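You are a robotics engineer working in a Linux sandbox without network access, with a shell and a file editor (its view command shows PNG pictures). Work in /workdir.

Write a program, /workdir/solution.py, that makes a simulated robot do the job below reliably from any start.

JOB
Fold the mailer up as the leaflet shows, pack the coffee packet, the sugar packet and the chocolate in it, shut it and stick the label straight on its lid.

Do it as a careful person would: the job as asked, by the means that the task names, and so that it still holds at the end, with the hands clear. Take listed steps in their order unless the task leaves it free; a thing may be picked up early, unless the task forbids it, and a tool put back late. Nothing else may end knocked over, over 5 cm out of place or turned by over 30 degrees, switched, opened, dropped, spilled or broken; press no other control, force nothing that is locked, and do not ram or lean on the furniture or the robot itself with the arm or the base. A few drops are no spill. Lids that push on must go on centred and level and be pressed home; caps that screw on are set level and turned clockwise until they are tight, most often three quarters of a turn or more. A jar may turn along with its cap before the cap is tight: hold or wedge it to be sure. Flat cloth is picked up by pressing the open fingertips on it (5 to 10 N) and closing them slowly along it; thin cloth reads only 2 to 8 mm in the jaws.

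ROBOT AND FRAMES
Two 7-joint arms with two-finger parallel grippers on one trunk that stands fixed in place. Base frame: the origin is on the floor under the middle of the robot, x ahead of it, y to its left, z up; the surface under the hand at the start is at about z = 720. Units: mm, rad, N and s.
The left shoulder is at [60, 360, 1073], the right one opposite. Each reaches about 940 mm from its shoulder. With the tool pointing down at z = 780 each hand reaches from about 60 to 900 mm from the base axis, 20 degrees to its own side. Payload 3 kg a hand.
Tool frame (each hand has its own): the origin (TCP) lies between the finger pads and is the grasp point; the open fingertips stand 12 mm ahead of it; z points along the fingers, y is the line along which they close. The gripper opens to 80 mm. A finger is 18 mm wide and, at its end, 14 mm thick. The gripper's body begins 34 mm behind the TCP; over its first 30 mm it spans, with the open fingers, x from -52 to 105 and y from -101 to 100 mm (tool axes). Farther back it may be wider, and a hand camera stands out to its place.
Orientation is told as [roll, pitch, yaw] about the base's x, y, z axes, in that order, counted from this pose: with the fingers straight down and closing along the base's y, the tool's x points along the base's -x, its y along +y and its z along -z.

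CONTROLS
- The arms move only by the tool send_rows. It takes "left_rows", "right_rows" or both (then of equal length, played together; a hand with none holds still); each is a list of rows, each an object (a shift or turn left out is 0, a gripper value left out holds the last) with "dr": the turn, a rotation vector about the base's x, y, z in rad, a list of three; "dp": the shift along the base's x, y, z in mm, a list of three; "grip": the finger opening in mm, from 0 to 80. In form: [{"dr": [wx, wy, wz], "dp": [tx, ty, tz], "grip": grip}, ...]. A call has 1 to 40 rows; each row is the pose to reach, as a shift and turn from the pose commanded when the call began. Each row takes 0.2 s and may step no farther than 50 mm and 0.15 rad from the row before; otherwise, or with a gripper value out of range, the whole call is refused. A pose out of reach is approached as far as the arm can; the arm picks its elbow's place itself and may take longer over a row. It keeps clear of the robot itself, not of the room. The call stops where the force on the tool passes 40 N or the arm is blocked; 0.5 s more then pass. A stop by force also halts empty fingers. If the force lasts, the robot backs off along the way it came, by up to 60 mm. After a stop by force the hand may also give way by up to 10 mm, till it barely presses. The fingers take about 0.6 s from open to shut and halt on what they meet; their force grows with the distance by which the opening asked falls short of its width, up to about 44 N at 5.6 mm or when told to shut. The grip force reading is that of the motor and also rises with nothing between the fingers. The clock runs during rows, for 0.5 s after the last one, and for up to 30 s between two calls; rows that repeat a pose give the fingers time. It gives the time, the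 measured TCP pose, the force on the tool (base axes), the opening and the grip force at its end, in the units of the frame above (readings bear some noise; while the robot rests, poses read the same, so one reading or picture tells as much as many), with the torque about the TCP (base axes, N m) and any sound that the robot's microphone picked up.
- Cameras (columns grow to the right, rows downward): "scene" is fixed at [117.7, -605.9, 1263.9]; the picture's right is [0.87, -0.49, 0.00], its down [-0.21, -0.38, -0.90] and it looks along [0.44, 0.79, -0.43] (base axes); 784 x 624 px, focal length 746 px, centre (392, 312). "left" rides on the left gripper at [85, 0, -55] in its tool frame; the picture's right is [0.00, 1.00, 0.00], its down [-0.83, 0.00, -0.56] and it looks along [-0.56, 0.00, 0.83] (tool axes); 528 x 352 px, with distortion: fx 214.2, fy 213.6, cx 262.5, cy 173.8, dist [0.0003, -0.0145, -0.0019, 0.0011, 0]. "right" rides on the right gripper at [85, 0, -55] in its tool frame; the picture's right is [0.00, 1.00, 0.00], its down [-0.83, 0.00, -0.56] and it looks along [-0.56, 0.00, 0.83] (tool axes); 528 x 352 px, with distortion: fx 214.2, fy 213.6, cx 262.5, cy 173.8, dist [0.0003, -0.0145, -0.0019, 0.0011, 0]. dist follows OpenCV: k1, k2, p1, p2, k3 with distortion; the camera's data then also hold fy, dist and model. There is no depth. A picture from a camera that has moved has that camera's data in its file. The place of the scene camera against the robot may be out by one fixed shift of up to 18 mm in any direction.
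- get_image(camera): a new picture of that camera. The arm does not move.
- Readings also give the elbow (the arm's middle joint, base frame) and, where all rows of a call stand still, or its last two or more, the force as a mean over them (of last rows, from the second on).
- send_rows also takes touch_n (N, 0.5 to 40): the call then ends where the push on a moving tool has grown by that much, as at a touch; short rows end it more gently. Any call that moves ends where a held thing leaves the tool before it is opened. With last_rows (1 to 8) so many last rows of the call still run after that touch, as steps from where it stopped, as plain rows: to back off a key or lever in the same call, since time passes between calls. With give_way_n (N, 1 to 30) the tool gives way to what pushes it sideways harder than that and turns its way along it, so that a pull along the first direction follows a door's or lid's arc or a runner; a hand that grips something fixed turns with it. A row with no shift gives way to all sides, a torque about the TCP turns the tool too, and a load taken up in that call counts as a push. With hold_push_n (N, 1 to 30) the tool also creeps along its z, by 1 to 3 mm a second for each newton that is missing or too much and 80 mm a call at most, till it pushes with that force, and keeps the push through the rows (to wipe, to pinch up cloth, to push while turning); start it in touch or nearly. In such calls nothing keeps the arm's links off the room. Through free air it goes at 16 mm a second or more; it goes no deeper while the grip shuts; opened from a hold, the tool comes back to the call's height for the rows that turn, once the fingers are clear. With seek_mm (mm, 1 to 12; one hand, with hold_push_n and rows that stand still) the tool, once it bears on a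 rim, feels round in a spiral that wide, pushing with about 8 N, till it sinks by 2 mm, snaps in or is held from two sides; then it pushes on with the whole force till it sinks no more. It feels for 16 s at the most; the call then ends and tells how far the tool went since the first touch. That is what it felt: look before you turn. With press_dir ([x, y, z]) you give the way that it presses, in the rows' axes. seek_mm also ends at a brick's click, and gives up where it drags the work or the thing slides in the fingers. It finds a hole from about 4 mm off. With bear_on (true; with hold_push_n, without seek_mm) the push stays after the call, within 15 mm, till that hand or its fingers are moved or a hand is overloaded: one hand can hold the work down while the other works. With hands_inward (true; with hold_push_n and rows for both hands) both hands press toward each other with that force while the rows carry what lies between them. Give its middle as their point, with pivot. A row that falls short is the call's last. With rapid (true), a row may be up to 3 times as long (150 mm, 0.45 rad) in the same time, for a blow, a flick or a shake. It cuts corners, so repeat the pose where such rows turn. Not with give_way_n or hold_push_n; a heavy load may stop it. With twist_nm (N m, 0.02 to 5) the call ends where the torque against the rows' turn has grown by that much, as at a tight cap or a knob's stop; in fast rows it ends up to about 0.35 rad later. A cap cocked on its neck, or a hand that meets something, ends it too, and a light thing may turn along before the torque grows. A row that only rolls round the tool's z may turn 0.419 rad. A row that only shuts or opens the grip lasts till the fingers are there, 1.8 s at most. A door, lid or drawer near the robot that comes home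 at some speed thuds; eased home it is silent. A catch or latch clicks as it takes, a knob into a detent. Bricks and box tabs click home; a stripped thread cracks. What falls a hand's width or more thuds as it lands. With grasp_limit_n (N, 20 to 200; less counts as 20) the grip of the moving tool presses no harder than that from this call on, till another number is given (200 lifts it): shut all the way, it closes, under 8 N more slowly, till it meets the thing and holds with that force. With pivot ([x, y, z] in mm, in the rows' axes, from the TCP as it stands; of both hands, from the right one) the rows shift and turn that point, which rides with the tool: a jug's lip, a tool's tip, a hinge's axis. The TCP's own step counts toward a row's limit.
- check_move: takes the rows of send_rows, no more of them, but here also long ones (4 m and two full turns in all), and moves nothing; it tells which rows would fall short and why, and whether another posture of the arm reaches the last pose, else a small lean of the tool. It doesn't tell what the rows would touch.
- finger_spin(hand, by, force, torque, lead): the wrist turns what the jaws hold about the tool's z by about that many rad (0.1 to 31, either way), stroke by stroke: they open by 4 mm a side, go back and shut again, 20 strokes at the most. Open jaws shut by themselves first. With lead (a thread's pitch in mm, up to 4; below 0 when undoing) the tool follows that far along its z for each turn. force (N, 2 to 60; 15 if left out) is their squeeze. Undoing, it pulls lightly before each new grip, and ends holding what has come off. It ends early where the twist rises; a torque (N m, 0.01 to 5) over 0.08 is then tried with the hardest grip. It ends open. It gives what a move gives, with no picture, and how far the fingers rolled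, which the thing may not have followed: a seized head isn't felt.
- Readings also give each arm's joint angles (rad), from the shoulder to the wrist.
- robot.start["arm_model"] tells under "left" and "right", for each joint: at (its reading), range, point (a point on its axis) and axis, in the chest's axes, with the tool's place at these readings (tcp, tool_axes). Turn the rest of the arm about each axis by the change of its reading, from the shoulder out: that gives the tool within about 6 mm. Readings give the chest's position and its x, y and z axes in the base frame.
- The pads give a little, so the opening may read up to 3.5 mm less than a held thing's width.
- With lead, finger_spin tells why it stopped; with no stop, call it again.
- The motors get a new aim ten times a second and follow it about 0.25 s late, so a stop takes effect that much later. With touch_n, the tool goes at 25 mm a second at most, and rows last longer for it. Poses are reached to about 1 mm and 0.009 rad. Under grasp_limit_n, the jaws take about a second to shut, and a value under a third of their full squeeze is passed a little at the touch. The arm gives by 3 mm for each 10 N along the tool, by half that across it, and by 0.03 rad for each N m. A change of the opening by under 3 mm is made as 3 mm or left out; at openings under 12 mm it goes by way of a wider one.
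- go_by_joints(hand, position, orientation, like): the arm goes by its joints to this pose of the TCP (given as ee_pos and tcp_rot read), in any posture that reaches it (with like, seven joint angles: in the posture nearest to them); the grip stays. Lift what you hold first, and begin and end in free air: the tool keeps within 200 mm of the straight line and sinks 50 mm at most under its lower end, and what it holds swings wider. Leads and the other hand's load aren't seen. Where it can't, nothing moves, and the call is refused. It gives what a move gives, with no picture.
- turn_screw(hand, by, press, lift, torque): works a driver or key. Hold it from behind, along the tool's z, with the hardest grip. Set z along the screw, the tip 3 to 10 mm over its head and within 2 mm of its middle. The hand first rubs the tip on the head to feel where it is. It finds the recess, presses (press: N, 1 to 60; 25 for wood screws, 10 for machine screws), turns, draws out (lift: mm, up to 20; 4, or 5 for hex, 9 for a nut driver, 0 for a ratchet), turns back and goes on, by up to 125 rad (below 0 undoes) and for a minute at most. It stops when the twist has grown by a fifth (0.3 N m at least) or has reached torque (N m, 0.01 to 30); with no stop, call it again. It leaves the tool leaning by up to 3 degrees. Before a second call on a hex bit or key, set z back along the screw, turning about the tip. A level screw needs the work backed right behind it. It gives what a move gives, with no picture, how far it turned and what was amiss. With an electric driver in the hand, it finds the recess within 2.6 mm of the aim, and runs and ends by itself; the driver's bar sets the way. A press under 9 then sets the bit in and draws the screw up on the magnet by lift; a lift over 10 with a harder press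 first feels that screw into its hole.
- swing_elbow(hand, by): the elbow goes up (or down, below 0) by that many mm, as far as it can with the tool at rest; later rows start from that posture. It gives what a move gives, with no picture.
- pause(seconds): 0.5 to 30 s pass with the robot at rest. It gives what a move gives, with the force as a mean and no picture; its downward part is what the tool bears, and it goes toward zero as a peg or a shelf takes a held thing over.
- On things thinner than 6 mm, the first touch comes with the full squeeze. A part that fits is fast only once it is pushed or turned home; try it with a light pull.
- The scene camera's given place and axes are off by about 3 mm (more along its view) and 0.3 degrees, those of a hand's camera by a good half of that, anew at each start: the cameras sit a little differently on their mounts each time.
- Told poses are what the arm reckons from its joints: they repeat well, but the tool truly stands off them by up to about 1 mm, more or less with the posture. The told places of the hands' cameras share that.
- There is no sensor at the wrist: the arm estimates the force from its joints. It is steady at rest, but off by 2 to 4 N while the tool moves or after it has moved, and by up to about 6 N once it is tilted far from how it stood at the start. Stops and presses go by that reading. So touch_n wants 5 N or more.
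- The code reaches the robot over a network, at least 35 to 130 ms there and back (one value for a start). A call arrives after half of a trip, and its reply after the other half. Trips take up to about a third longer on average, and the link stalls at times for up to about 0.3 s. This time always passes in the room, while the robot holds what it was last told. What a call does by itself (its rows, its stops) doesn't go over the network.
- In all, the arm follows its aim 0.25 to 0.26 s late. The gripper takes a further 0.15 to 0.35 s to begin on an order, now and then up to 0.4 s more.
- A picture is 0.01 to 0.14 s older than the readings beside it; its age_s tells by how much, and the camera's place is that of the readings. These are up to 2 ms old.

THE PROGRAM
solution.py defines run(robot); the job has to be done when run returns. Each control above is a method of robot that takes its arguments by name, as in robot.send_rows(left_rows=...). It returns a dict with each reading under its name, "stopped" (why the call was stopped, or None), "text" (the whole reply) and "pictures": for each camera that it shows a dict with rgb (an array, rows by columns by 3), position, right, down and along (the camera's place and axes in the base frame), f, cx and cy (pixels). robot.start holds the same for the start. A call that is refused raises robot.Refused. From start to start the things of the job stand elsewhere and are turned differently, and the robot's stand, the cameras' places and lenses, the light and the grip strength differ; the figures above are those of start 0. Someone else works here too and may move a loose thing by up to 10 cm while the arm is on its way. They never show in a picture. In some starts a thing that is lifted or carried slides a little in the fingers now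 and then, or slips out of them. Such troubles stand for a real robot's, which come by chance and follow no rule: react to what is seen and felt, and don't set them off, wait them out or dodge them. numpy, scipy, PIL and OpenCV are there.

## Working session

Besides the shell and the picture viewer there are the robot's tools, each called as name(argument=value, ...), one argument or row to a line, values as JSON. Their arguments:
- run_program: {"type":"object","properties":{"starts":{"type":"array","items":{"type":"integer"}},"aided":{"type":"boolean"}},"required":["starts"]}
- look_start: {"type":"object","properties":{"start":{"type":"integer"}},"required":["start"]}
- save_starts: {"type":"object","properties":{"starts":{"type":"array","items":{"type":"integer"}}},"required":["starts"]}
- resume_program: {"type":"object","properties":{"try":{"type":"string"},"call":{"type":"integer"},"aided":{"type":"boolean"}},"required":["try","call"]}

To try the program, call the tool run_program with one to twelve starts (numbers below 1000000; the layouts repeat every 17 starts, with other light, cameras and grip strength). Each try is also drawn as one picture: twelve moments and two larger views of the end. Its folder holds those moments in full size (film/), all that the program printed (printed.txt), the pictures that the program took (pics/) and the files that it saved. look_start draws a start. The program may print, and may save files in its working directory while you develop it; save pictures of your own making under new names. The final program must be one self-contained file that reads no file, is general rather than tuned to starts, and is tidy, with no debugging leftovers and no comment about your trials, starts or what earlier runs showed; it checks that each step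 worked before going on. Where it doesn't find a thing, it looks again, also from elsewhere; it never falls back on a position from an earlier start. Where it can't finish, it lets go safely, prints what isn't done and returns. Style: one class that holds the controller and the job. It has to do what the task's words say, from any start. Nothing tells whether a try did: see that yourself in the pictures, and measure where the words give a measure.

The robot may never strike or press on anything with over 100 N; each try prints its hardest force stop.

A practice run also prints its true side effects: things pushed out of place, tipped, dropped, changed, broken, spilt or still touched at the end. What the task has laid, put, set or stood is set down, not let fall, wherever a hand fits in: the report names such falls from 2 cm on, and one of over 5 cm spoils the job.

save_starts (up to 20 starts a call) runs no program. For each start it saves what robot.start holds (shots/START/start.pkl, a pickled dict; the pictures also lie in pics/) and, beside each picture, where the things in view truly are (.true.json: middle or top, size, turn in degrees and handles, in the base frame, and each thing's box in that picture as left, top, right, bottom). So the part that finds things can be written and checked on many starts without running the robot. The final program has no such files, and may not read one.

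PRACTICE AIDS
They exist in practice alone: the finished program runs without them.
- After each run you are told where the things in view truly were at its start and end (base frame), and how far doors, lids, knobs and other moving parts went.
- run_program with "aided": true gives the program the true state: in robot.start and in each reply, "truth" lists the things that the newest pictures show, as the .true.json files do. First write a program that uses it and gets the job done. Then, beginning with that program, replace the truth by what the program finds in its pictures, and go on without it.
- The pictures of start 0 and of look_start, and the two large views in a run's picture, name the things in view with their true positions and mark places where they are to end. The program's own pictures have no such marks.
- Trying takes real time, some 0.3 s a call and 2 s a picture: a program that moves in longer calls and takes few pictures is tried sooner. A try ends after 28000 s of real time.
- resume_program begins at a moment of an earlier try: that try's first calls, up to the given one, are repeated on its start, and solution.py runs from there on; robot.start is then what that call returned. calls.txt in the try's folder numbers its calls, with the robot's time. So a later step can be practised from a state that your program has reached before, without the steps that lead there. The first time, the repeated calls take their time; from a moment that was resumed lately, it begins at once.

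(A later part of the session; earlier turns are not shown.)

```bash
cd /workdir/fin; cat b_see.py; cat fake.py; cat /workdir/dev/x3.py; cat /workdir/dev/ed.py; cat /workdir/dev/moves.py; cat /workdir/dev/data.py
```

```text
# ---------------------------------------------------------------- pictures

def project(picture, points):
    """Pixel coordinates of base-frame points."""
    axes = np.transpose([picture['right'], picture['down'], picture['along']])
    x, y, depth = np.moveaxis((points - picture['position']) @ axes, -1, 0)
    x, y = x / np.maximum(depth, 1e-3), y / np.maximum(depth, 1e-3)
    k1, k2, p1, p2, k3 = picture['dist']
    r2 = np.minimum(x * x + y * y, 3)
    radial = 1 + r2 * (k1 + r2 * (k2 + r2 * k3))
    return np.stack([picture['f'] * (x * radial + 2 * p1 * x * y + p2 * (r2 + 2 * x * x)) + picture['cx'],
                     picture['fy'] * (y * radial + 2 * p2 * x * y + p1 * (r2 + 2 * y * y)) + picture['cy']], -1)


def remounted(picture, error):
    """The picture with its camera shifted along and turned about its own axes."""
    axes = np.transpose([picture['right'], picture['down'], picture['along']])
    right, down, along = (axes @ turn(error[3:])).T
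    return {**picture, 'position': picture['position'] + axes @ error[:3], 'right': right, 'down': down, 'along': along}


def sample(image, pixels):
    """Values of an image at a 2-D array of pixel coordinates; zero outside of it."""
    return cv2.remap(image, np.clip(pixels, -9, 9999).astype(np.float32), None, cv2.INTER_LINEAR)


def slopes(image, blur):
    """Gradients, scaled so that they tell the height of a step."""
    smooth = cv2.GaussianBlur(image, (0, 0), blur) * np.hypot(blur, 1) * 2.5
    return np.stack(np.gradient(smooth, axis=(1, 0)), -1)


def prepared(picture):
    """A hand camera's picture with its colours, edges and the part that the open fingers leave clear."""
    logs = np.log(picture['rgb'].astype(np.float32) + 10)
    v, u = np.indices(logs.shape[:2])
    across, down = np.abs(u - picture['cx']) / picture['f'], (v - picture['cy']) / picture['fy']
    clear = np.where(across > 0.3, down < 0.22, down < 0.62)
    clear[:3] = clear[:, :3] = clear[:, -3:] = False
    warmth = cv2.GaussianBlur(logs[..., 1] - logs[..., 2], (0, 0), 1)
    edges = {blur: np.dstack([slopes(logs[..., 0] - logs[..., 2], blur), slopes(logs.mean(2), blur)]).astype(np.float32)
             for blur in (1, 3)}
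    return {**picture, 'logs': logs, 'clear': clear.astype(np.float32), 'edges': edges,
            'brown': np.clip((warmth - 0.08) / 0.1, 0, 1) * clear.astype(np.float32)}


def top_view(picture, image, xs, ys, height=0):
    """An image of that picture as it lies on a level over the table, a row for each x."""
    grid = np.stack(np.meshgrid(xs, ys, [TABLE + height], indexing='ij'), -1)[:, :, 0]
    return sample(image, project(picture, grid))


# ---------------------------------------------------------------- seeing the table and the things on it

def rises(profiles, length=6):
    """By how much values grow at each place along the rows."""
    return cv2.filter2D(profiles, -1, np.repeat([[-1.0, 1.0]], length, 1) / length, borderType=cv2.BORDER_REPLICATE)


def front_edge(pictures):
    """x at which the floor's colour gives way to that of the wood."""
    xs, ys, steps = np.arange(150.0, 460), np.arange(-380.0, 381, 10), []
    for picture in pictures:
        warmth = top_view(picture, picture['logs'][..., 1] - picture['logs'][..., 2], xs, ys).T
        clear = cv2.erode(top_view(picture, picture['clear'], xs, ys).T, np.ones((1, 15)))
        steps.append(np.clip(rises(warmth), 0, 0.5) * (clear > 0.99))
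    return xs[np.argmax(np.vstack(steps).sum(0))] - 0.5


def right_end(picture, beyond):
    """y of the dark gap that parts the table from the higher counter on its right."""
    xs, ys = np.arange(400.0, 700, 10), np.arange(beyond, beyond - 300, -2.0)
    light = top_view(picture, picture['logs'].mean(2), xs, ys)
    falls = -np.median(rises(light), 0)
    return ys[np.argmax(falls > 0.6 * min(1, falls.max()))]


def likeness(picture, name):
    """0 to 1 for each pixel: how much it has the colour of that thing."""
    red, green, blue = np.moveaxis(picture['logs'], -1, 0)
    redness, warmth = red - green, green - blue
    return np.clip({'coffee packet': (redness - warmth) / 0.4, 'sugar packet': (warmth - 1.3 * np.abs(redness)) / 0.4,
                    'chocolate': (0.05 - redness) / 0.25, 'label': (np.exp(blue) - 110) / 90}[name], 0, 1)


def search_block(picture, name, size, level):
    """The place on a level where a rectangle of the thing's size and colour stands out most."""
    xs, ys = np.arange(250.0, 950, 3), np.arange(-650.0, 750, 3)
    image = top_view(picture, likeness(picture, name) * picture['clear'], xs, ys, level + size[2])
    offsets = np.stack(np.meshgrid(*[np.arange(-84, 85, 3)] * 2, indexing='ij'), -1)
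    best = -np.inf, None
    for yaw in range(0, 180, 6):
        beyond = np.max(np.abs(offsets @ turn(yaw * Z)[:2, :2]) - np.divide(size[:2], 2), -1)
        inside, around = beyond < 0, (beyond > 3) & (beyond < 16)
        scores = cv2.filter2D(image, -1, inside / inside.sum() - 1.5 * around / around.sum())
        i, j = np.unravel_index(np.argmax(scores), scores.shape)
        best = max(best, (scores[i, j], (xs[i], ys[j], yaw)))
    return np.array(best[1])


def fit_block(picture, name, size, level):
    """How clearly (0 to 1) a flat block that lies on a level shows, the middle of its top, and its yaw."""
    image = likeness(picture, name)
    rim, outward = along_outline(np.array([(-1, -1), (1, -1), (1, 1), (-1, 1)]) * size[:2] / 2, 3)

    def contrast(place, blur):
        frame = on_table(place)
        points, normals = placed(rim + level * Z, frame), outward @ frame[0].T
        points[:, 2] += size[2] * (np.sum(normals * (picture['position'] - points), 1) < 0)
        pixels = project(picture, points + np.multiply.outer(np.linspace(-blur, blur, 6), normals))
        values = sample(image, pixels)
        return np.mean((values[:3] - values[3:]).mean(0) * sample(picture['clear'], pixels).min(0))
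    place = search_block(picture, name, size, level)
    for blur in (8, 3):
        simplex = place + np.vstack([np.zeros(3), np.eye(3)]) * blur / 2
        place = minimize(lambda trial: -contrast(trial, blur), place, method='Nelder-Mead',
                         options={'initial_simplex': simplex, 'xatol': 0.05}).x
    return contrast(place, 3), np.array([*place[:2], TABLE + level + size[2]]), place[2]


# ---------------------------------------------------------------- seeing the mailer

def blank_raster():
    """The flat blank at a pixel a millimetre, each panel drawn with its number."""
    raster = np.zeros((800, 800), np.uint8)
    for number, (*_, outline) in enumerate(PANELS.values(), 1):
        cv2.fillPoly(raster, [np.round(outline + 400).astype(np.int32)], number)
    return raster


RASTER = blank_raster()
OUTLINES = {name: along_outline(outline, 7) for name, (*_, outline) in PANELS.items()}
PANEL_OF_POINT = np.concatenate([[name] * len(points) for name, (points, _) in OUTLINES.items()])


def mailer_edges(place, shape):
    """Base-frame points on the panels' outlines, with their outward directions and their panels' normals."""
    axes, origin = on_table(place)
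    parts = [(placed(OUTLINES[name][0], frame), OUTLINES[name][1] @ frame[0].T, np.tile(frame[0][:, 2], (len(OUTLINES[name][0]), 1)))
             for name, frame in panel_frames(shape).items()]
    points, outward, normals = (np.vstack(part) @ axes.T for part in zip(*parts))
    return points + origin, outward, normals


def edges_in_view(picture, place, shape):
    """Pixels of the outline points, their outward directions there, and how well each can be seen."""
    points, outward, normals = mailer_edges(place, shape)
    axes, origin = on_table(place)
    eye, beside = (picture['position'] - origin) @ axes, (points + 4 * outward - origin) @ axes
    weights = np.minimum(1, np.abs(np.sum(normals * (points - picture['position']), 1)) / 60)
    for number, (turned, shift) in enumerate(panel_frames(shape).values(), 1):
        start, ends = (eye - shift) @ turned, (beside - shift) @ turned
        reached = ends[:, 2] * np.sign(start[2]) < 1.5
        hits = start + (ends - start) * (start[2] / np.where(reached, start[2] - ends[:, 2] + 1e-9, 1))[:, None]
        u, v = np.clip(hits[:, :2] + 400.5, 0, 799).astype(int).T
        weights[reached & (RASTER[v, u] == number)] = 0
    pixels = project(picture, points)
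    along = project(picture, points + np.cross(normals, outward)) - pixels
    across = along[:, ::-1] * (1, -1) / (np.linalg.norm(along, axis=1, keepdims=True) + 1e-9)
    across *= np.sign(np.sum(across * (project(picture, points + outward) - pixels), 1, keepdims=True))
    thickness = project(picture, points + 1.5 * normals) - pixels
    pixels += thickness * np.sign(np.sum(thickness * across, 1, keepdims=True))
    return pixels, across, weights * np.minimum(1, 2 * np.linalg.norm(along, axis=1)) * sample(picture['clear'], pixels[None])[0]


def edge_strength(picture, pixels, across, blur):
    """0 to 1: how much the picture looks like the rim of card, which is paler in colour than the table."""
    steps = sample(picture['edges'][blur], pixels)
    colour, light = np.sum(steps[..., :2] * across, -1), np.sum(steps[..., 2:] * across, -1)
    strength = np.tanh(np.hypot(np.maximum(colour, 0) / 0.3, light / 0.7))
    return strength * sample(picture['brown'], pixels - (1.5 + blur) * across)


def agreement(pictures, place, shape, blur=1, slack=(-1, 0, 1)):
    """Edge strength at each outline point and the points' weights, a row for each picture."""
    strengths, weights = [], []
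    for picture in pictures:
        pixels, across, weight = edges_in_view(picture, place, shape)
        strengths.append(edge_strength(picture, pixels + np.multiply.outer(slack, across), across, blur).max(0))
        weights.append(weight)
    return np.array(strengths), np.array(weights)


def search_places(pictures, place, shape, reach, swing):
    """The place within `reach` mm and `swing` degrees whose outline meets most edges."""
    shifts = box_points([(-reach, reach)] * 2, 5)
    shifts = np.c_[shifts, np.zeros(len(shifts))]
    best = -np.inf, place
    for yaw in np.arange(-swing, swing + 1, 2):
        turned, scores = place + (0, 0, yaw), 0
        points = mailer_edges(turned, shape)[0]
        for picture in pictures:
            _, across, weights = edges_in_view(picture, turned, shape)
            seen = np.flatnonzero(weights > 0.3)[::2]
            if len(seen):
                scores += edge_strength(picture, project(picture, points[seen] + shifts[:, None]), across[seen], 3) @ weights[seen]
        if np.max(scores) > best[0]:
            best = np.max(scores), turned + shifts[np.argmax(scores)]
    return best[1]


def scan_crease(pictures, place, shape, name, expected, spread):
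    """The angle of a crease, within `spread` of the expected one, that explains most edges."""
    def score(angle):
        strengths, weights = agreement(pictures, place, {**shape, name: angle}, slack=(-2, -1, 0, 1, 2))
        return np.sum((strengths - 0.3) * weights) - 2 * ((angle - expected) / spread) ** 2
    return max(np.linspace(expected - spread, expected + spread, 2 * int(spread / 2) + 1), key=score)


def refine(scene, values, expected, spreads):
    """Adjust values, within their spreads of the expected ones, to pull the outline onto the nearest edges.

    `scene` turns the values into pictures, a place and a shape."""
    offsets = np.arange(-8, 8.1, 0.5)[:, None]

    def outline(values):
        pictures, place, shape = scene(values)
        points = mailer_edges(place, shape)[0]
        return np.array([project(picture, points) for picture in pictures])
    for reach in (4, 3, 3, 2, 2, 1.5, 1.5, 1.2, 1.2):
        pictures, place, shape = scene(values)
        motion = (np.array([outline(values + 0.01 * nudge) for nudge in np.eye(len(values))]) - outline(values)) / 0.01
        matrix, pull = np.diag(4 / spreads ** 2), 4 * (expected - values) / spreads ** 2
        for k, picture in enumerate(pictures):
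            pixels, across, weights = edges_in_view(picture, place, shape)
            profile = edge_strength(picture, pixels + offsets[..., None] * across, across, 1)
            peaks = (profile >= np.roll(profile, 1, 0)) & (profile > np.roll(profile, -1, 0))
            votes = peaks * profile ** 2 * np.exp(-(offsets / reach) ** 2 / 2)
            trust = 0.3 * weights * votes.sum(0) / (votes.sum(0) + 0.1)
            effects = np.sum(motion[:, k] * across, -1)
            matrix += effects * trust @ effects.T
            pull += effects * trust @ (np.sum(votes * offsets, 0) / (votes.sum(0) + 1e-9))
        values = values + np.linalg.solve(matrix, pull)
    return values


def mounting_errors(pictures, place):
    """How each hand's camera sits off its nominal place, from several pictures of the flat blank."""
    def errors(values):
        return dict(zip(HANDS, values[3:].reshape(2, 6)))

    def scene(values):
        return [remounted(picture, errors(values)[hand]) for hand, picture in pictures], values[:3], {}
    expected = np.r_[place, np.zeros(12)]
    return errors(refine(scene, expected, expected, np.r_[20, 20, 5, np.repeat([2, 0.25, 2, 0.25], 3)]))


def fit_mailer(pictures, place, shape, guess, reach, swing):
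    """Score, share of the visible outline that is met, place and shape of the best fit to the pictures."""
    expected = np.r_[place, [value for value, _ in guess.values()]]
    spreads = np.r_[reach, reach, swing, [spread for _, spread in guess.values()]]
    shape = {**shape, **dict(zip(guess, expected[3:]))}

    def scene(values):
        return pictures, values[:3], {**shape, **dict(zip(guess, values[3:]))}
    for limits in ((reach, swing), (5, 0)):
        place = search_places(pictures, place, shape, *limits)
        for name in guess:
            shape[name] = scan_crease(pictures, place, shape, name, *guess[name])
        _, place, shape = scene(refine(scene, np.r_[place, [shape[name] for name in guess]], expected, spreads))
    strengths, weights = agreement(pictures, place, shape)
    return np.sum((strengths - 0.3) * weights), np.sum((strengths > 0.35) * weights) / (np.sum(weights) + 20), place, shape
# offline dry run with a fake robot: catches plain errors and prints clearance warnings
import sys,pickle,time; sys.path.insert(0,'/workdir/dev'); import cam
exec(open('/workdir/solution.py').read())
EDGE={0:291,1:339,2:342,3:339,4:239,5:339,6:237,7:339,8:340,9:290,10:342,11:310,12:289,13:295,14:275,15:242,16:240}
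END={0:-436,10:-489,15:-489,7:-635,4:-639}
class Fake:
    class Refused(Exception): pass
    def __init__(s,n):
        s.n=n; s.start=cam.start(n); s.st=dict(s.start); s.T=cam.truth(n); s.rows=0
    def send_rows(s,left_rows=None,right_rows=None,**kw):
        st=dict(s.st); st['stopped']=None; st['text']=''
        for h,rows in (('left',left_rows),('right',right_rows)):
            if rows:
                assert len(rows)<=40; p=np.zeros(3); r=Rotation.identity()
                for row in rows:
                    assert np.linalg.norm(row['dp']-p)<=50; q=Rotation.from_rotvec(row['dr']); assert (q*r.inv()).magnitude()<=0.15; p=np.array(row['dp']); r=q
                    if 'grip' in row: assert 0<=row['grip']<=80,row; st[h+'_gripper_width']=row['grip']
                st[h+'_ee_pos']=st[h+'_ee_pos']+p; st[h+'_tcp_rot']=(r*Rotation.from_euler('xyz',st[h+'_tcp_rot'])).as_euler('xyz'); n=len(rows)
        st['time']+=0.2*n+0.6; s.st=st; return st
    def go_by_joints(s,**kw): return s.st
class Dry(Dev):
    def match(s,guesses,hands):
        guess=guesses[0]
        s.shape.update({k:v[0] for k,v in guess.items()}); name=next(f.name for f in traceback.extract_stack()[-2::-1] if f.name!='look')
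        for k in guess:
            for key,v in {'lid_is_raised':{'back':46},'back_wall_stands':{'back':88},'flap_is_up':{'outer wall':46},'wing_is_back':{'wing':-52},'ears_are_folded':{'ear':86},'ear_is_folded':{'ear':86},'back_wall_is_square':{'back':86},'side_wall_is_locked':{'outer wall':90},'wing_is_in':{'wing':87},'tuck_is_bent':{'tuck':66},'lid_is_shut':{'lid':91}}.get(name,{}).items():
                if k.endswith(key): s.shape[k]=v
        if name=='raise_back_wall': s.notes.append('bw%s'%s.place.round().astype(int).tolist())
        if name=='get_under_wing': s.notes.append('rock%s'%s.place.round().astype(int).tolist()); s.shape['back']=28
        if name=='back_wall_stands': s.place=s.place-(18,0,0)
        return [1]
    def find(s,name): t=s.robot.r.T[name]; return np.array(t['centre'])+SIZES[name][2]/2*Z,t['yaw']
    def survey(s):
        T=s.robot.r.T; n=s.robot.r.n; s.edge=EDGE[n]; s.place=np.array([*T['mailer']['centre'][:2],T['mailer']['yaw']])
        things={k:s.find(k) for k in SIZES}; s.obstacles=blocks_in_the_way(things,END.get(n,things['label'][0][1]-190))
        s.travel_both(**{h:[s.outlook(h)] for h in HANDS})
    def bear(s,h,f): s.loaded.add(h)
    def seize(s,h,*a,**k): s.grip(h,3)
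    def width(s,h): return max(3,super().width(h))
    def shot(s,c): return s.robot.start['pictures'][c]
    def is_packed(s,n): super().is_packed(n); return True
    def label_on_lid(s): return 19,0,0
    def hold(s,h,work,*a):
        super().hold(h,work,*a); s.notes.append('%s%s:%.0f'%(h[0],s.place.round().astype(int).tolist(),clearance(work,s.place,s.obstacles)))
    def send(s,paths,resume=2,**kw):
        where='%s:%d'%next((f.name,f.lineno) for f in traceback.extract_stack()[::-1] if f.name not in SKIP)
        for h,path in paths.items():
            d=min(np.linalg.norm(backed(p,207)[0]-SHOULDERS[h]) for p in path)
            if d<305: s.warn[where+h[0]+' W']=min(round(d),s.warn.get(where+h[0]+' W',999))
            P=np.vstack([hand_points(opened(p,s.width(h) if p[2] is None else p[2]),30) for p in path])-TABLE*Z
            obs={n:o for k,(n,o) in enumerate(s.obstacles.items()) if not (k>=2 and s.tag in (6,7,8)) and not (k==1 and s.tag==10)}
            if obs:
                c=clearance((P,[]),(0,0,0),obs)
                if c<8: s.warn[where+h[0]+' C']=min(round(c),s.warn.get(where+h[0]+' C',999))
        MailerJob.send(s,paths,**kw) if FAST else super().send(paths,**kw)
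import os; os.chdir('/tmp'); FAST=len(sys.argv)>2
for n in sys.argv[1:]:
    t=time.time(); D=Dry(Fake(int(n))); D.warn={}; D.notes=[]; D.go(int(os.environ.get('LAST',99))); print(n,'%.0fs'%(time.time()-t),round(D.state['time']),D.robot.calls,*D.notes,'\n   ',D.warn)
def exp(self):
    self.place=np.array([364.,-90,-90]); self.aim={h:self.pose(h) for h in HANDS}; self.loaded=set(); self.holder=None; self.shape['back']=44
    N=('back','lid','left wing','front','base','right front ear')
    self.travel_both(**{h:[shifted(self.aim[h],0,0,60),self.outlook(h)] for h in HANDS})
    for goal in ((435,-10,-90),(364,-74,-93),(435,-10,-90)):
        self.look(self.near(8,'back','left wing')); self.see('a',*N)
        back,wing=self.shape['back'],self.shape['left wing']
        pose=on_wing(back,wing,60)
        self.approach('left',shifted(backed(pose,60),40,0,20),backed(pose,60),pose)
        self.seize('left','wing',0.8,7); self.see('b',*N)
        start=self.place.copy()
        for k in (1,2):
            self.travel('left',*[self.in_base('left',opened(pose,0),start+(goal-start)*s) for s in np.linspace((k-1)/2,k/2,6)[1:]])
            self.see('c%d'%k,*N)
        self.place=np.array(goal,float); self.grip('left',40)
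        self.withdraw('left',backed(opened(pose,40),60),shifted(backed(opened(pose,40),60),100,0,40))
    self.look(self.near(8,'back','left wing')); self.see('d',*N)
Dev.steps=lambda s:[('x',lambda:None),('x',lambda:exp(s))]
def sub(f,a,b,n=1):
    f='/workdir/fin/'+f; s=open(f).read(); assert s.count(a)>=1,(f,a); assert n==0 or s.count(a)==n,(f,a,s.count(a)); open(f,'w').write(s.replace(a,b))
def meth(name,new,f='d_job.py',ind='    '):
    import re,textwrap
    if ind and new.strip() and not new.lstrip('\n').startswith(ind): new=textwrap.indent(new,ind)
    f='/workdir/fin/'+f; s=open(f).read(); i=s.index('\n'+ind+'def %s('%name)+1
    m=re.search(r'\n\n+(?=%s(def |# ---|@)|[^\s])'%ind if ind else r'\n\n\n(?=\S)',s[i:]); j=i+m.start() if m else len(s)-1
    open(f,'w').write(s[:i]+new.strip('\n')+s[j:] if new.strip() else s[:i]+s[j:].lstrip('\n'))
import pickle,numpy as np,sys,glob
np.set_printoptions(suppress=True,precision=2,linewidth=220)
L=pickle.load(open(glob.glob('/workdir/runs/%03d_*%s/log.pkl'%(int(sys.argv[1].split(':')[0]),(sys.argv[1].split(':')+[''])[1]))[0],'rb'))
a,b=int(sys.argv[2]),int(sys.argv[3]); mode=sys.argv[4] if len(sys.argv)>4 else 'q'
for e in L:
    if e['kind']=='move' and a<=e['call']<=b:
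        o=''
        for h in e['hands']:
            if mode=='q': o+=' %s %s q%s'%(h[0],np.array(e[h+'_ee_pos']).round().astype(int),np.array(e[h+'_joint angles']).round(1))
            else: o+=' %s %s F%s w%.0f'%(h[0],np.array(e[h+'_ee_pos']).round().astype(int),np.array(e[h+'_contact_force']).round().astype(int),e[h+'_gripper_width'])
        print(e['call'],e['where'][:12]+e['where'][e['where'].index(':'):],o,(e['stopped'] or '')[:20])
"""dataset of looks with fitted truth"""
import sys,pickle,glob,os
exec(open('/workdir/solution.py').read())
def picture(p):
    q={k:(np.array(v,float) if isinstance(v,list) else v) for k,v in p.items() if k!='png'}
    q['rgb']=cv2.imdecode(np.frombuffer(p['png'],np.uint8),1); return q
def looks(lo=75,hi=999,kind='look'):
    out=[]
    for d in sorted(glob.glob('/workdir/runs/*')):
        n=int(os.path.basename(d)[:3])
        if lo<=n<=hi and os.path.exists(d+'/log.pkl'):
            if not os.path.exists(d+'/looks.pkl'):
                L=[e for e in pickle.load(open(d+'/log.pkl','rb')) if e['kind']!='move']; sh={}
                for k,e in enumerate(L):
                    e['id']='%s:%d'%(os.path.basename(d).replace('_start','s'),k)
                    if e['kind']=='look' and 'T' in e and n<83:
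                        p,s_,_,_=fit_truth(e['T'],e['place'],e['true_shape']); e['true_place']=p; e['seen']=s_; e['true_shape']={**e['true_shape'],**s_}
                pickle.dump(L,open(d+'/looks.pkl','wb'))
            out+=[e for e in pickle.load(open(d+'/looks.pkl','rb')) if e['kind']==kind]
    return out
def tile(ims,cols,name='a',scale=1):
    from PIL import Image
    ims=[cv2.resize(i,None,fx=scale,fy=scale,interpolation=cv2.INTER_AREA if scale<1 else cv2.INTER_CUBIC) for i in ims]; ims+=[ims[0]*0]*(-len(ims)%cols)
    Image.fromarray(np.vstack([np.hstack(ims[k:k+cols]) for k in range(0,len(ims),cols)])).save('/workdir/view/%s.png'%name)
```

```bash
cd /workdir/runs; ls -d 104*; ls 104_start18 104_start18/film; tail -30 104_start18/dev.txt; cd /workdir/dev; python moves.py 104:t18 530 600 f
```

```text
104_start17
104_start18
104_start19
104_start21
104_start23
104_start25
104_start26
104_start28
104_start29
104_start30
104_start32
104_start33
104_start18:
calls.txt
dev.txt
film
film.png
log.pkl
marks.pkl
pics
printed.txt
solution.py

104_start18/film:
00_0s.png
01_69s.png
02_116s.png
03_232s.png
04_369s.png
05_496s.png
06_644s.png
07_722s.png
08_891s.png
09_1094s.png
10_1146s.png
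11_1170s.png
#9 c463
 shut c469 [471  -1 -90] e[ 0.  -1.1 -0.3] q0.82 
 wing_is_in c486 [472  -1 -90] e[ 0.2 -1.6  0.3] q0.87 LW=86
   HANDGAP 6 steady:1052
   HANDGAP 4 steady:1052
   HANDGAP 5 steady:1053
   HANDGAP 5 let_go_of_side_wall:1061
   HANDGAP 7 let_go_of_side_wall:1063
 wing_is_in c505 [471  -2 -90] e[ 0.1 -0.6 -0.2] q0.79 RW=90
   HANDGAP 7 fold_tuck:1381
   HANDGAP 8 fold_tuck:1382
   HANDGAP 7 fold_tuck:1383
 tuck_is_bent c520 [472  -3 -90] e[-0. -2.  0.] q0.91 tuck=64 lid=-0
 lid_is_shut c531 [461  -2 -89] e[-1.2 -0.9 -0.1] q0.82 lid=93
#10 c531
 find label [ 668.4 -372.3  795. ] e[-0.6  0.7  0.   0.3]
 find label [ 670.7 -374.5  795. ] e[ 1.7 -1.5  0.   0.4]
 lay_label c543 [461   0 -90] e[-1.4  0.7 -0.7] q0.87 
 label_on_lid c557 [462  -1 -89] e[-1.5 -0.8 -0. ] q0.80 
 label None
  CHECK c557 label_on_lid ()
  TROUBLE c567 the label is not to be seen [('lay_label', 1442), ('peel_label', 1434), ('home_in', 928), ('find', 1598), ('find', 923)]
 label_on_lid c575 [462  -2 -89] e[-1.3 -1.4 -0. ] q0.80 
 label None
  CHECK c575 label_on_lid ()
  TROUBLE c585 the label is not to be seen [('lay_label', 1442), ('peel_label', 1434), ('home_in', 928), ('find', 1598), ('find', 923)]
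 label_on_lid c593 [462  -2 -89] e[-1.5 -1.4 -0.1] q0.80 
 label None
  CHECK c593 label_on_lid ()
FAIL #10 the label is not to be seen [('stick_label', 1466), ('attempt', 1618), ('attempt', 867)]
532 home_in:927:927  r [ 480 -321 1020] F[1 1 0] w80 
534 home_in:930:930  r [ 602 -350  885] F[2 0 2] w80 
538 peel_label:1:1435  r [ 586 -348  804] F[2 0 2] w30 
539 peel_label:1:1436  r [ 625 -360  804] F[0 0 2] w30 
540 peel_label:1:1437  r [ 628 -361  812] F[ 5 -2 21] w1 
541 peel_label:1:1438  r [ 646 -366  909] F[0 0 1] w0 
544 lay_label:14:1447  r [453 -21 931] F[ 1 -2  1] w0 
545 lay_label:14:1448  r [454 -21 887] F[ 1 -1  2] w0 
546 lay_label:14:1449  r [420 -22 818] F[ 2 -1  2] w0 
547 lay_label:14:1452  r [424 -21 822] F[ 1 -1  0] w14 
548 lay_label:14:1453  r [394 -22 822] F[2 0 1] w14 
549 lay_label:14:1454  r [ 451 -217 1011] F[1 1 0] w80 
558 home_in:927:927  r [ 480 -320 1020] F[0 1 0] w80 
560 find:915:915  r [ 480 -319 1051] F[ 0 -1 -2] w80 
562 find:915:915  r [ 380 -320 1049] F[ 1  0 -1] w80 
564 find:915:915  r [ 430 -171 1051] F[ 2  0 -1] w80 
566 find:915:915  r [ 600 -319 1050] F[ 0 -1  0] w80 
568 back_off:851:851  l [ 452  214 1010] F[1 0 0] w80 
571 back_off:851:851  r [ 453 -217 1010] F[-1 -1  0] w80 
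576 home_in:927:927  r [ 480 -320 1020] F[ 1  0 -1] w80 
578 find:915:915  r [ 479 -320 1050] F[ 1 -1 -2] w80 
580 find:915:915  r [ 380 -320 1050] F[ 2 -1 -1] w80 
582 find:915:915  r [ 430 -170 1050] F[ 1 -2  1] w80 
584 find:915:915  r [ 600 -321 1050] F[ 0 -1  0] w80 
586 back_off:851:851  l [ 452  214 1010] F[-1  0  1] w80 
589 back_off:851:851  r [ 452 -216 1010] F[ 1 -1  0] w80 
597 back_off:851:851  l [ 452  214 1010] F[0 1 2] w80 
598 back_off:851:851  r [ 452 -217 1011] F[1 1 1] w80 
```

```bash
cd /workdir/runs; ls 104_start18/pics | tail -30; ls /workdir/dev; cat /workdir/start0/pics/000_scene.true.json 2>/dev/null | head -50
```

```text
605_right.json
605_right.png
611_left.json
611_left.png
612_right.json
612_right.png
613_scene.json
613_scene.png
615_right.json
615_right.png
617_right.json
617_right.png
619_right.json
619_right.png
621_right.json
621_right.png
623_right.json
623_right.png
629_left.json
629_left.png
630_right.json
630_right.png
631_scene.json
631_scene.png
632_left.json
632_left.png
633_right.json
633_right.png
634_scene.json
634_scene.png
base.py
cam.py
clicks.py
clr.py
d_job_old.txt
data.py
e024.py
e1.py
ed.py
ev.py
ev2.py
geo.py
kin.py
lib.py
log1.pkl
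mk.sh
model.py
mont.py
moves.py
opt.py
opt1.py
opt2.py
s1.py
s2.py
s3.py
s4.py
s5.py
s6.py
s7.py
t1.py
t2.py
t3.py
tail.sh
v1.py
v2.py
v3.py
x1.py
x2.py
x3.py
```

```bash
cd /workdir/runs/104_start18; ls pics | grep png | tail -32 | head -14; tail -5 calls.txt; grep -n "get_image" calls.txt | sed -n '/56[0-9]\|57[0-9]\|58[0-9]/p' | head -20
```

```text
543_scene.png
557_left.png
558_scene.png
567_left.png
568_right.png
569_scene.png
571_right.png
575_right.png
580_left.png
581_scene.png
593_left.png
594_right.png
595_scene.png
597_right.png
594 1167.6 s get_image
595 1167.7 s get_image
596 1167.8 s get_image
597 1168.7 s send_rows
598 1169.6 s send_rows
285:285 588.2 s get_image
561:561 1126.1 s get_image
563:563 1127.9 s get_image
565:565 1130.5 s get_image
567:567 1133.5 s get_image
573:573 1144.9 s get_image
574:574 1145.0 s get_image
575:575 1145.6 s get_image
577:577 1148.8 s get_image
579:579 1150.1 s get_image
581:581 1151.8 s get_image
583:583 1153.7 s get_image
585:585 1156.1 s get_image
```

View /workdir/runs/104_start18/film.png

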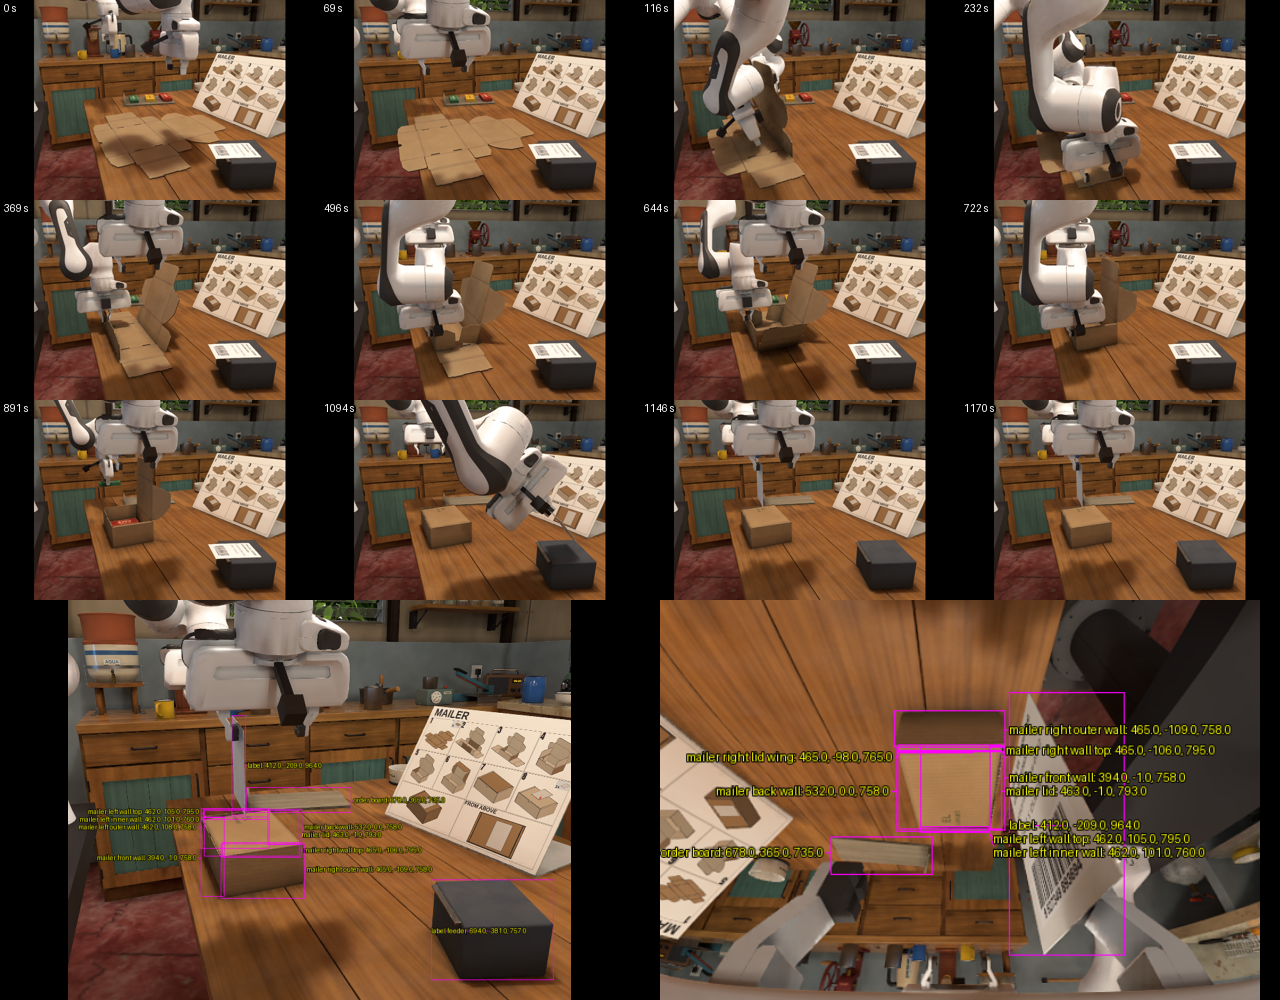

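```bash
cd /workdir/runs; for d in 104_start*; do echo $d; sed -n '/^#1/,/^#2/p' $d/dev.txt | sed '/^#2/,$d' | grep -v "^#" | cut -c1-130; done 2>/dev/null | head -130
```

```text
104_start17
 drag c43 [392 107 -87] e[0.2 0.2 0. ] q0.92 
 drag c67 [387 109 -89] e[0.4 0.1 0. ] q0.93 
 get_under_wing c85 [378 105 -90] e[ 0.8 -1.3 -0. ] q0.77 
 lid_is_raised c102 [375 107 -88] e[-0.4 -0.2  0.1] q0.92 back=48 LW=7
 drag c126 [424 128 -90] e[-0.2  0.1  0.1] q0.88 
 raise_back_wal c146 [421 129 -88] e[ 0.9 -1.1 -0. ] q0.84 back=137
 raise_back_wal c154 [406 129 -85] e[ 0.7 -1.1 -0.1] q0.81 back=130 LBE=-17(-23)
 back_wall_stan c172 [397 130 -81] e[-0.1  0.7  0.1] q0.82 back=91
104_start18
 drag c46 [435 -50 -90] e[-0.1 -1.1 -0.1] q0.95 
 get_under_wing c62 [426 -53 -91] e[ 0.5 -0.2 -0.1] q0.78 
   RESUME c63 stopped in row 19 (right hand): the force on the tool passed its limit
 lid_is_raised c81 [410 -59 -84] e[-0.3 -1.2 -0.2] q0.93 back=40 LW=6
 drag c108 [432 -61 -89] e[-0.6 -1.4 -0.2] q0.94 
 raise_back_wal c134 [424 -61 -83] e[ 0.3 -1.7 -0.2] q0.85 back=134 LBE=-6(-1)
 raise_back_wal c142 [407 -63 -79] e[-0.3 -1.5 -0.1] q0.86 back=125 LBE=-19(-23)
 back_wall_stan c162 [399 -64 -75] e[-0.2 -0.6 -0.2] q0.90 back=92
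104_start19
 drag c45 [438  60 -88] e[-0.2 -0.4 -0.1] q0.95 
 drag c72 [432  60 -90] e[-0.2 -0.4  0. ] q0.95 
 get_under_wing c89 [419  57 -90] e[ 0.3 -0.2 -0.1] q0.77 
 lid_is_raised c108 [416  56 -88] e[-0.3 -0.7 -0. ] q0.93 back=48 LW=8
 raise_back_wal c131 [408  58 -82] e[ 0.7 -0.2 -0.2] q0.87 back=132 LBE=-6(-1)
   HANDGAP 12 raise_back_wall:1129
   HANDGAP 12 raise_back_wall:1130
 raise_back_wal c139 [391  55 -78] e[ 0.4 -0.4 -0.2] q0.87 back=123 lid=4(1)
 back_wall_stan c162 [382  52 -74] e[-0.3  0.2 -0. ] q0.90 back=90
104_start21
 drag c42 [335 -70 -91] e[ 1.   0.2 -0. ] q0.95 
 get_under_wing c62 [327 -55 -95] e[0.2 0.5 0.1] q0.77 LW=16(20)
   SHORT right  row 3 (row 3: the arm would meet the robot's body; short by 8.0 mm and 0.035 rad) start_back_crease:1105
  TROUBLE c70 a pose is out of reach [('start_back_crease', 1105)]
   SHORT right  row 2 (row 2: the arm would meet the robot's body; short by 13.0 mm and 0.0 rad) back_off:849
FAIL #1 a pose is out of reach [('raise_back', 1480), ('attempt', 1618), ('attempt', 863), ('back_off', 849)]
   SHORT right  row 1 (row 1: the arm would meet the robot's body; short by 13.0 mm and 0.0 rad) back_off:849
104_start23
 drag c44 [331 -49 -90] e[-0.1 -0.3 -0.2] q0.95 
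 get_under_wing c64 [321 -56 -92] e[ 0.6 -2.1 -0. ] q0.76 LW=13(16)
 lid_is_raised c78 [319 -55 -92] e[-0.9 -0.6 -0.2] q0.93 back=50 LW=4
 drag c105 [415 -51 -90] e[-1.1 -0.6 -0.1] q0.92 
 raise_back_wal c131 [395 -50 -81] e[-1.3 -1.  -0.2] q0.91 back=129 LBE=-4(-1)
  TROUBLE c131 the blank slid under the hand [('raise_back_wall', 1124)]
 back_wall_stan c144 [354 -43 -64] e[-0.9 -0.7 -0.4] q0.58 back=67(63) lid=16(0) RBE=-5(-1)
  CHECK c144 back_wall_stands ()
 drag c169 [406 -50 -86] e[-1.6 -0.8 -0.2] q0.71 back=57(62)
 raise_back_wal c196 [396 -48 -80] e[-1.4 -1.2 -0. ] q0.90 back=133 LBE=-5(-1)
   HANDGAP 12 raise_back_wall:1127
   HANDGAP 12 raise_back_wall:1129
   HANDGAP 11 raise_back_wall:1130
 raise_back_wal c204 [380 -50 -76] e[-1.3 -0.8 -0.2] q0.85 back=125 LBE=-21(-28)
 back_wall_stan c227 [372 -51 -73] e[-1.  -0.4 -0.3] q0.89 back=94 LBE=-25(-28)
104_start25
 drag c43 [489 -18 -93] e[-0.1 -0.6 -0.1] q0.95 
 drag c72 [483 -20 -91] e[-0.2 -0.8 -0.1] q0.95 
 get_under_wing c92 [476 -22 -92] e[ 0.7 -0.2 -0.2] q0.74 
   RESUME c93 stopped in row 8 (right hand): the force on the tool passed its limit 
 lid_is_raised c112 [469 -23 -90] e[-0.6 -0.5 -0.1] q0.93 back=47 LW=5
 raise_back_wal c139 [460 -22 -84] e[-0.3 -1.1 -0.2] q0.81 back=134 LBE=-5(-1)
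 raise_back_wal c147 [445 -23 -80] e[-0.  -1.  -0.1] q0.78 back=125 LBE=-20(-24)
 back_wall_stan c172 [437 -24 -76] e[-0.2 -0.6 -0.2] q0.89 back=92
104_start26
 drag c44 [386 -90 -90] e[-1.   0.  -0.1] q0.95 
 get_under_wing c64 [367 -72 -94] e[-0.5 -0.2 -0.2] q0.71 LW=16(19)
   LEANT c65 right wrist  o 4 N start_back_crease:1102
 lid_is_raised c82 [364 -74 -90] e[-1.  -0.4 -0.2] q0.93 back=46 LW=7
  TROUBLE c97 stopped in row 4 (right hand): the force on the tool passed its limit at 61 N (the readings are from after the [('ra
 back_wall_stan c116 [374 -70 -91] e[-0.9 -0.1 -0.2] q0.92 back=45
  CHECK c116 back_wall_stands ()
  TROUBLE c131 stopped in row 4 (right hand): the force on the tool passed its limit at 43 N (the readings are from after the [('r
 back_wall_stan c150 [385 -63 -92] e[-0.9 -0.4 -0.2] q0.92 back=44
  CHECK c150 back_wall_stands ()
  TROUBLE c165 stopped in row 3 (right hand): the force on the tool passed its limit at 42 N (the readings are from after the [('r
 back_wall_stan c184 [391 -63 -92] e[-0.9 -0.5 -0.2] q0.92 back=44
  CHECK c184 back_wall_stands ()
FAIL #1 stopped in row 3 (right hand): the force on the tool passed its limit at 42 N (the readings are from after the stop); the 
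104_start28
 drag c45 [434 -68 -90] e[-0.8  0.3 -0.1] q0.95 
 get_under_wing c65 [422 -75 -91] e[ 1.8 -0.5 -0.1] q0.75 
 lid_is_raised c83 [417 -75 -89] e[-0.8 -0.4 -0.2] q0.93 back=47 LW=11
 raise_back_wal c109 [416 -74 -86] e[-0.9 -1.   0. ] q0.90 back=136
 raise_back_wal c117 [403 -76 -83] e[-1.3 -1.2  0.1] q0.85 back=131 LBE=-21(-25)
 back_wall_stan c136 [395 -76 -79] e[-0.4  0.8 -0.2] q0.89 back=92
104_start29
 drag c40 [379 100 -89] e[-0.8 -0.1  0.2] q0.95 
 get_under_wing c58 [371  96 -91] e[ 0.6 -1.4 -0.3] q0.74 
   RESUME c59 stopped in row 19 (right hand): the force on the tool passed its limit
 lid_is_raised c74 [354  91 -82] e[-1.2 -0.1  0.1] q0.93 back=40 LW=5
 drag c98 [433 129 -90] e[-1.3 -0.3  0.2] q0.94 
 raise_back_wal c117 [428 130 -88] e[-1.3 -0.6 -0.1] q0.87 back=136
 raise_back_wal c125 [414 131 -84] e[-0.4 -0.5 -0.1] q0.80 back=130 LBE=-19(-25)
 back_wall_stan c142 [409 130 -83] e[-0.9  0.1 -0. ] q0.89 back=92
104_start30
 drag c44 [385  30 -91] e[ 0.   0.4 -0. ] q0.95 
 drag c72 [382  30 -90] e[0.1 0.  0. ] q0.95 
 get_under_wing c88 [375  28 -91] e[ 0.6  0.4 -0.1] q0.73 
   RESUME c89 stopped in row 19 (right hand): the force on the tool passed its limit
 lid_is_raised c104 [348  19 -81] e[ 0.1  0.1 -0.1] q0.94 back=36 LW=5
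 drag c132 [434  59 -90] e[-0.2  0.5 -0.1] q0.94 
 raise_back_wal c156 [425  61 -84] e[-0.2 -0.4 -0.1] q0.86 back=133 LBE=-4(-1)
 raise_back_wal c164 [408  58 -81] e[-0.2 -0.2 -0. ] q0.86 back=125 LBE=-15(-18)
 back_wall_stan c189 [400  57 -77] e[-0.5  0.3 -0.1] q0.92 back=85
104_start32
 drag c41 [335  90 -89] e[ 0.4 -0.2 -0.1] q0.95 
 drag c66 [332  90 -90] e[ 0.1 -0.3 -0. ] q0.95 
 get_under_wing c84 [324  87 -91] e[ 1.4 -1.5 -0.2] q0.75 
 lid_is_raised c99 [320  88 -89] e[-0.1 -0.6  0. ] q0.93 back=48 LW=8
 drag c127 [381  91 -90] e[-0.4 -0.6 -0. ] q0.93 
 raise_back_wal c146 [380  92 -88] e[ 0.6 -0.3 -0.3] q0.80 back=137
 raise_back_wal c154 [361  93 -84] e[ 0.6 -0.6 -0.3] q0.83 back=130 LBE=-15(-20)
 back_wall_stan c172 [352  93 -80] e[ 0.2  0.8 -0.1] q0.83 back=90 LBE=-15(-20)
104_start33
 drag c41 [337  41 -92] e[ 0.8  0.6 -0.1] q0.95 
 drag c69 [333  40 -90] e[ 1.1  0.8 -0.2] q0.95 
 get_under_wing c87 [324  35 -91] e[ 1.4 -1.3 -0. ] q0.78 
   RESUME c88 stopped in row 4 (right hand): the force on the tool passed its limit 
 lid_is_raised c102 [321  36 -91] e[ 0.2  0.4 -0.2] q0.92 back=48 LW=10
 drag c130 [433  69 -91] e[ 0.1  0.7 -0.2] q0.90 
 raise_back_wal c154 [430  70 -87] e[ 0.5  0.3 -0.2] q0.88 back=136
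 raise_back_wal c162 [414  68 -84] e[ 0.8  0.2 -0.2] q0.84 back=129 LBE=-14(-19)
 back_wall_stan c185 [406  67 -80] e[ 0.3  1.4 -0.1] q0.88 back=90
```

```bash
cd /workdir/dev; python moves.py 104:t23 40 150 f | cut -c1-150
```

```text
45 get_under_wi:1073  l [542 152 879] F[0 4 0] w0 
51 get_under_wi:1075  r [193 -49 746] F[-1 -1  0] w80 
52 get_under_wi:1076  r [194 -47 716] F[-2 -1  3] w80 
53 get_under_wi:1077  l [542 141 800] F[1 4 2] w0 
54 get_under_wi:1078  l [542  82 790] F[0 3 1] w0 
55 get_under_wi:1079  r [194 -49 749] F[2 0 2] w80 
56 get_under_wi:1080  r [194 -49 790] F[0 0 0] w80 
57 get_under_wi:1081  r [311 -48 803] F[ 0 -1  1] w80 
61 get_under_wi:1083  r [311 -49 764] F[0 1 1] w80 
62 get_under_wi:1085  r [313 -49 738] F[ 5 -1 16] w80 
65 start_back_c:1102  l [356  79 884] F[2 2 0] w0 
67 start_back_c:1103  l [356  79 884] F[1 3 1] w0 r [312 -49 737] F[ 2 -3 17] w80 
69 start_back_c:1104  l [ 420  158 1010] F[1 1 1] w80 
70 start_back_c:1105  r [312 -49 737] F[ 2 -3 17] w80 
71 start_back_c:1105  r [312 -49 796] F[2 0 2] w80 
72 start_back_c:1105  r [ 419 -272 1011] F[ 0  0 -1] w80 
79 drag:993:993  l [353 104 810] F[1 0 0] w0 
83 drag:993:993  l [353 104 746] F[1 1 0] w0 
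84 drag:993:993  l [354 104 735] F[ 0 -1  1] w0 stopped in row 8 (le
85 drag:993:993  r [ 344 -215  810] F[0 0 0] w0 
87 drag:993:993  r [ 344 -216  746] F[0 0 1] w0 
88 drag:993:993  r [ 344 -216  736] F[ 0 -1  0] w0 stopped in row 7 (ri
89 drag:995:995  l [354 104 735] F[0 1 9] w0 
90 drag:995:995  r [ 344 -216  735] F[ 0 -2 12] w0 
91 drag:1001:1001  l [448 110 735] F[-3  0  9] w0 r [ 449 -210  735] F[-6 -2 10] w0 
92 drag:1004:1004  l [ 420  166 1011] F[1 0 0] w80 r [ 420 -265 1010] F[0 0 2] w80 
106 raise_back_w:1116  l [630 200 882] F[1 2 0] w0 
112 raise_back_w:1116  l [625 151 843] F[0 4 1] w0 
113 raise_back_w:1116  l [614  79 823] F[1 3 2] w0 
114 raise_back_w:1118  r [ 423 -289  810] F[1 0 0] w80 
118 raise_back_w:1118  r [ 423 -288  746] F[0 0 0] w80 
119 raise_back_w:1118  r [ 423 -289  736] F[0 1 2] w80 stopped in row 7 (ri
120 raise_back_w:1118  r [ 423 -289  735] F[-2 -1 18] w80 
121 raise_back_w:1119  l [395  62 815] F[3 3 4] w0 
122 raise_back_w:1120  r [ 423 -289  735] F[-2 -1 18] w80 
123 raise_back_w:1120  r [ 423 -290  795] F[1 0 0] w80 
124 raise_back_w:1120  r [ 420 -264 1010] F[ 0 -1  2] w80 
132 back_off:847:847  l [394  61 815] F[0 2 1] w25 
133 back_off:849:849  l [ 412  102 1020] F[0 2 1] w25 
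134 back_off:851:851  l [ 420  164 1010] F[1 0 1] w80 
135 back_off:851:851  r [ 420 -264 1010] F[ 0 -2 -1] w80 
145 drag:993:993  l [294 106 809] F[1 0 0] w0 
149 drag:993:993  l [293 106 746] F[ 1  1 -1] w0 
150 drag:993:993  l [293 106 736] F[0 0 0] w0 stopped in row 8 (le
```

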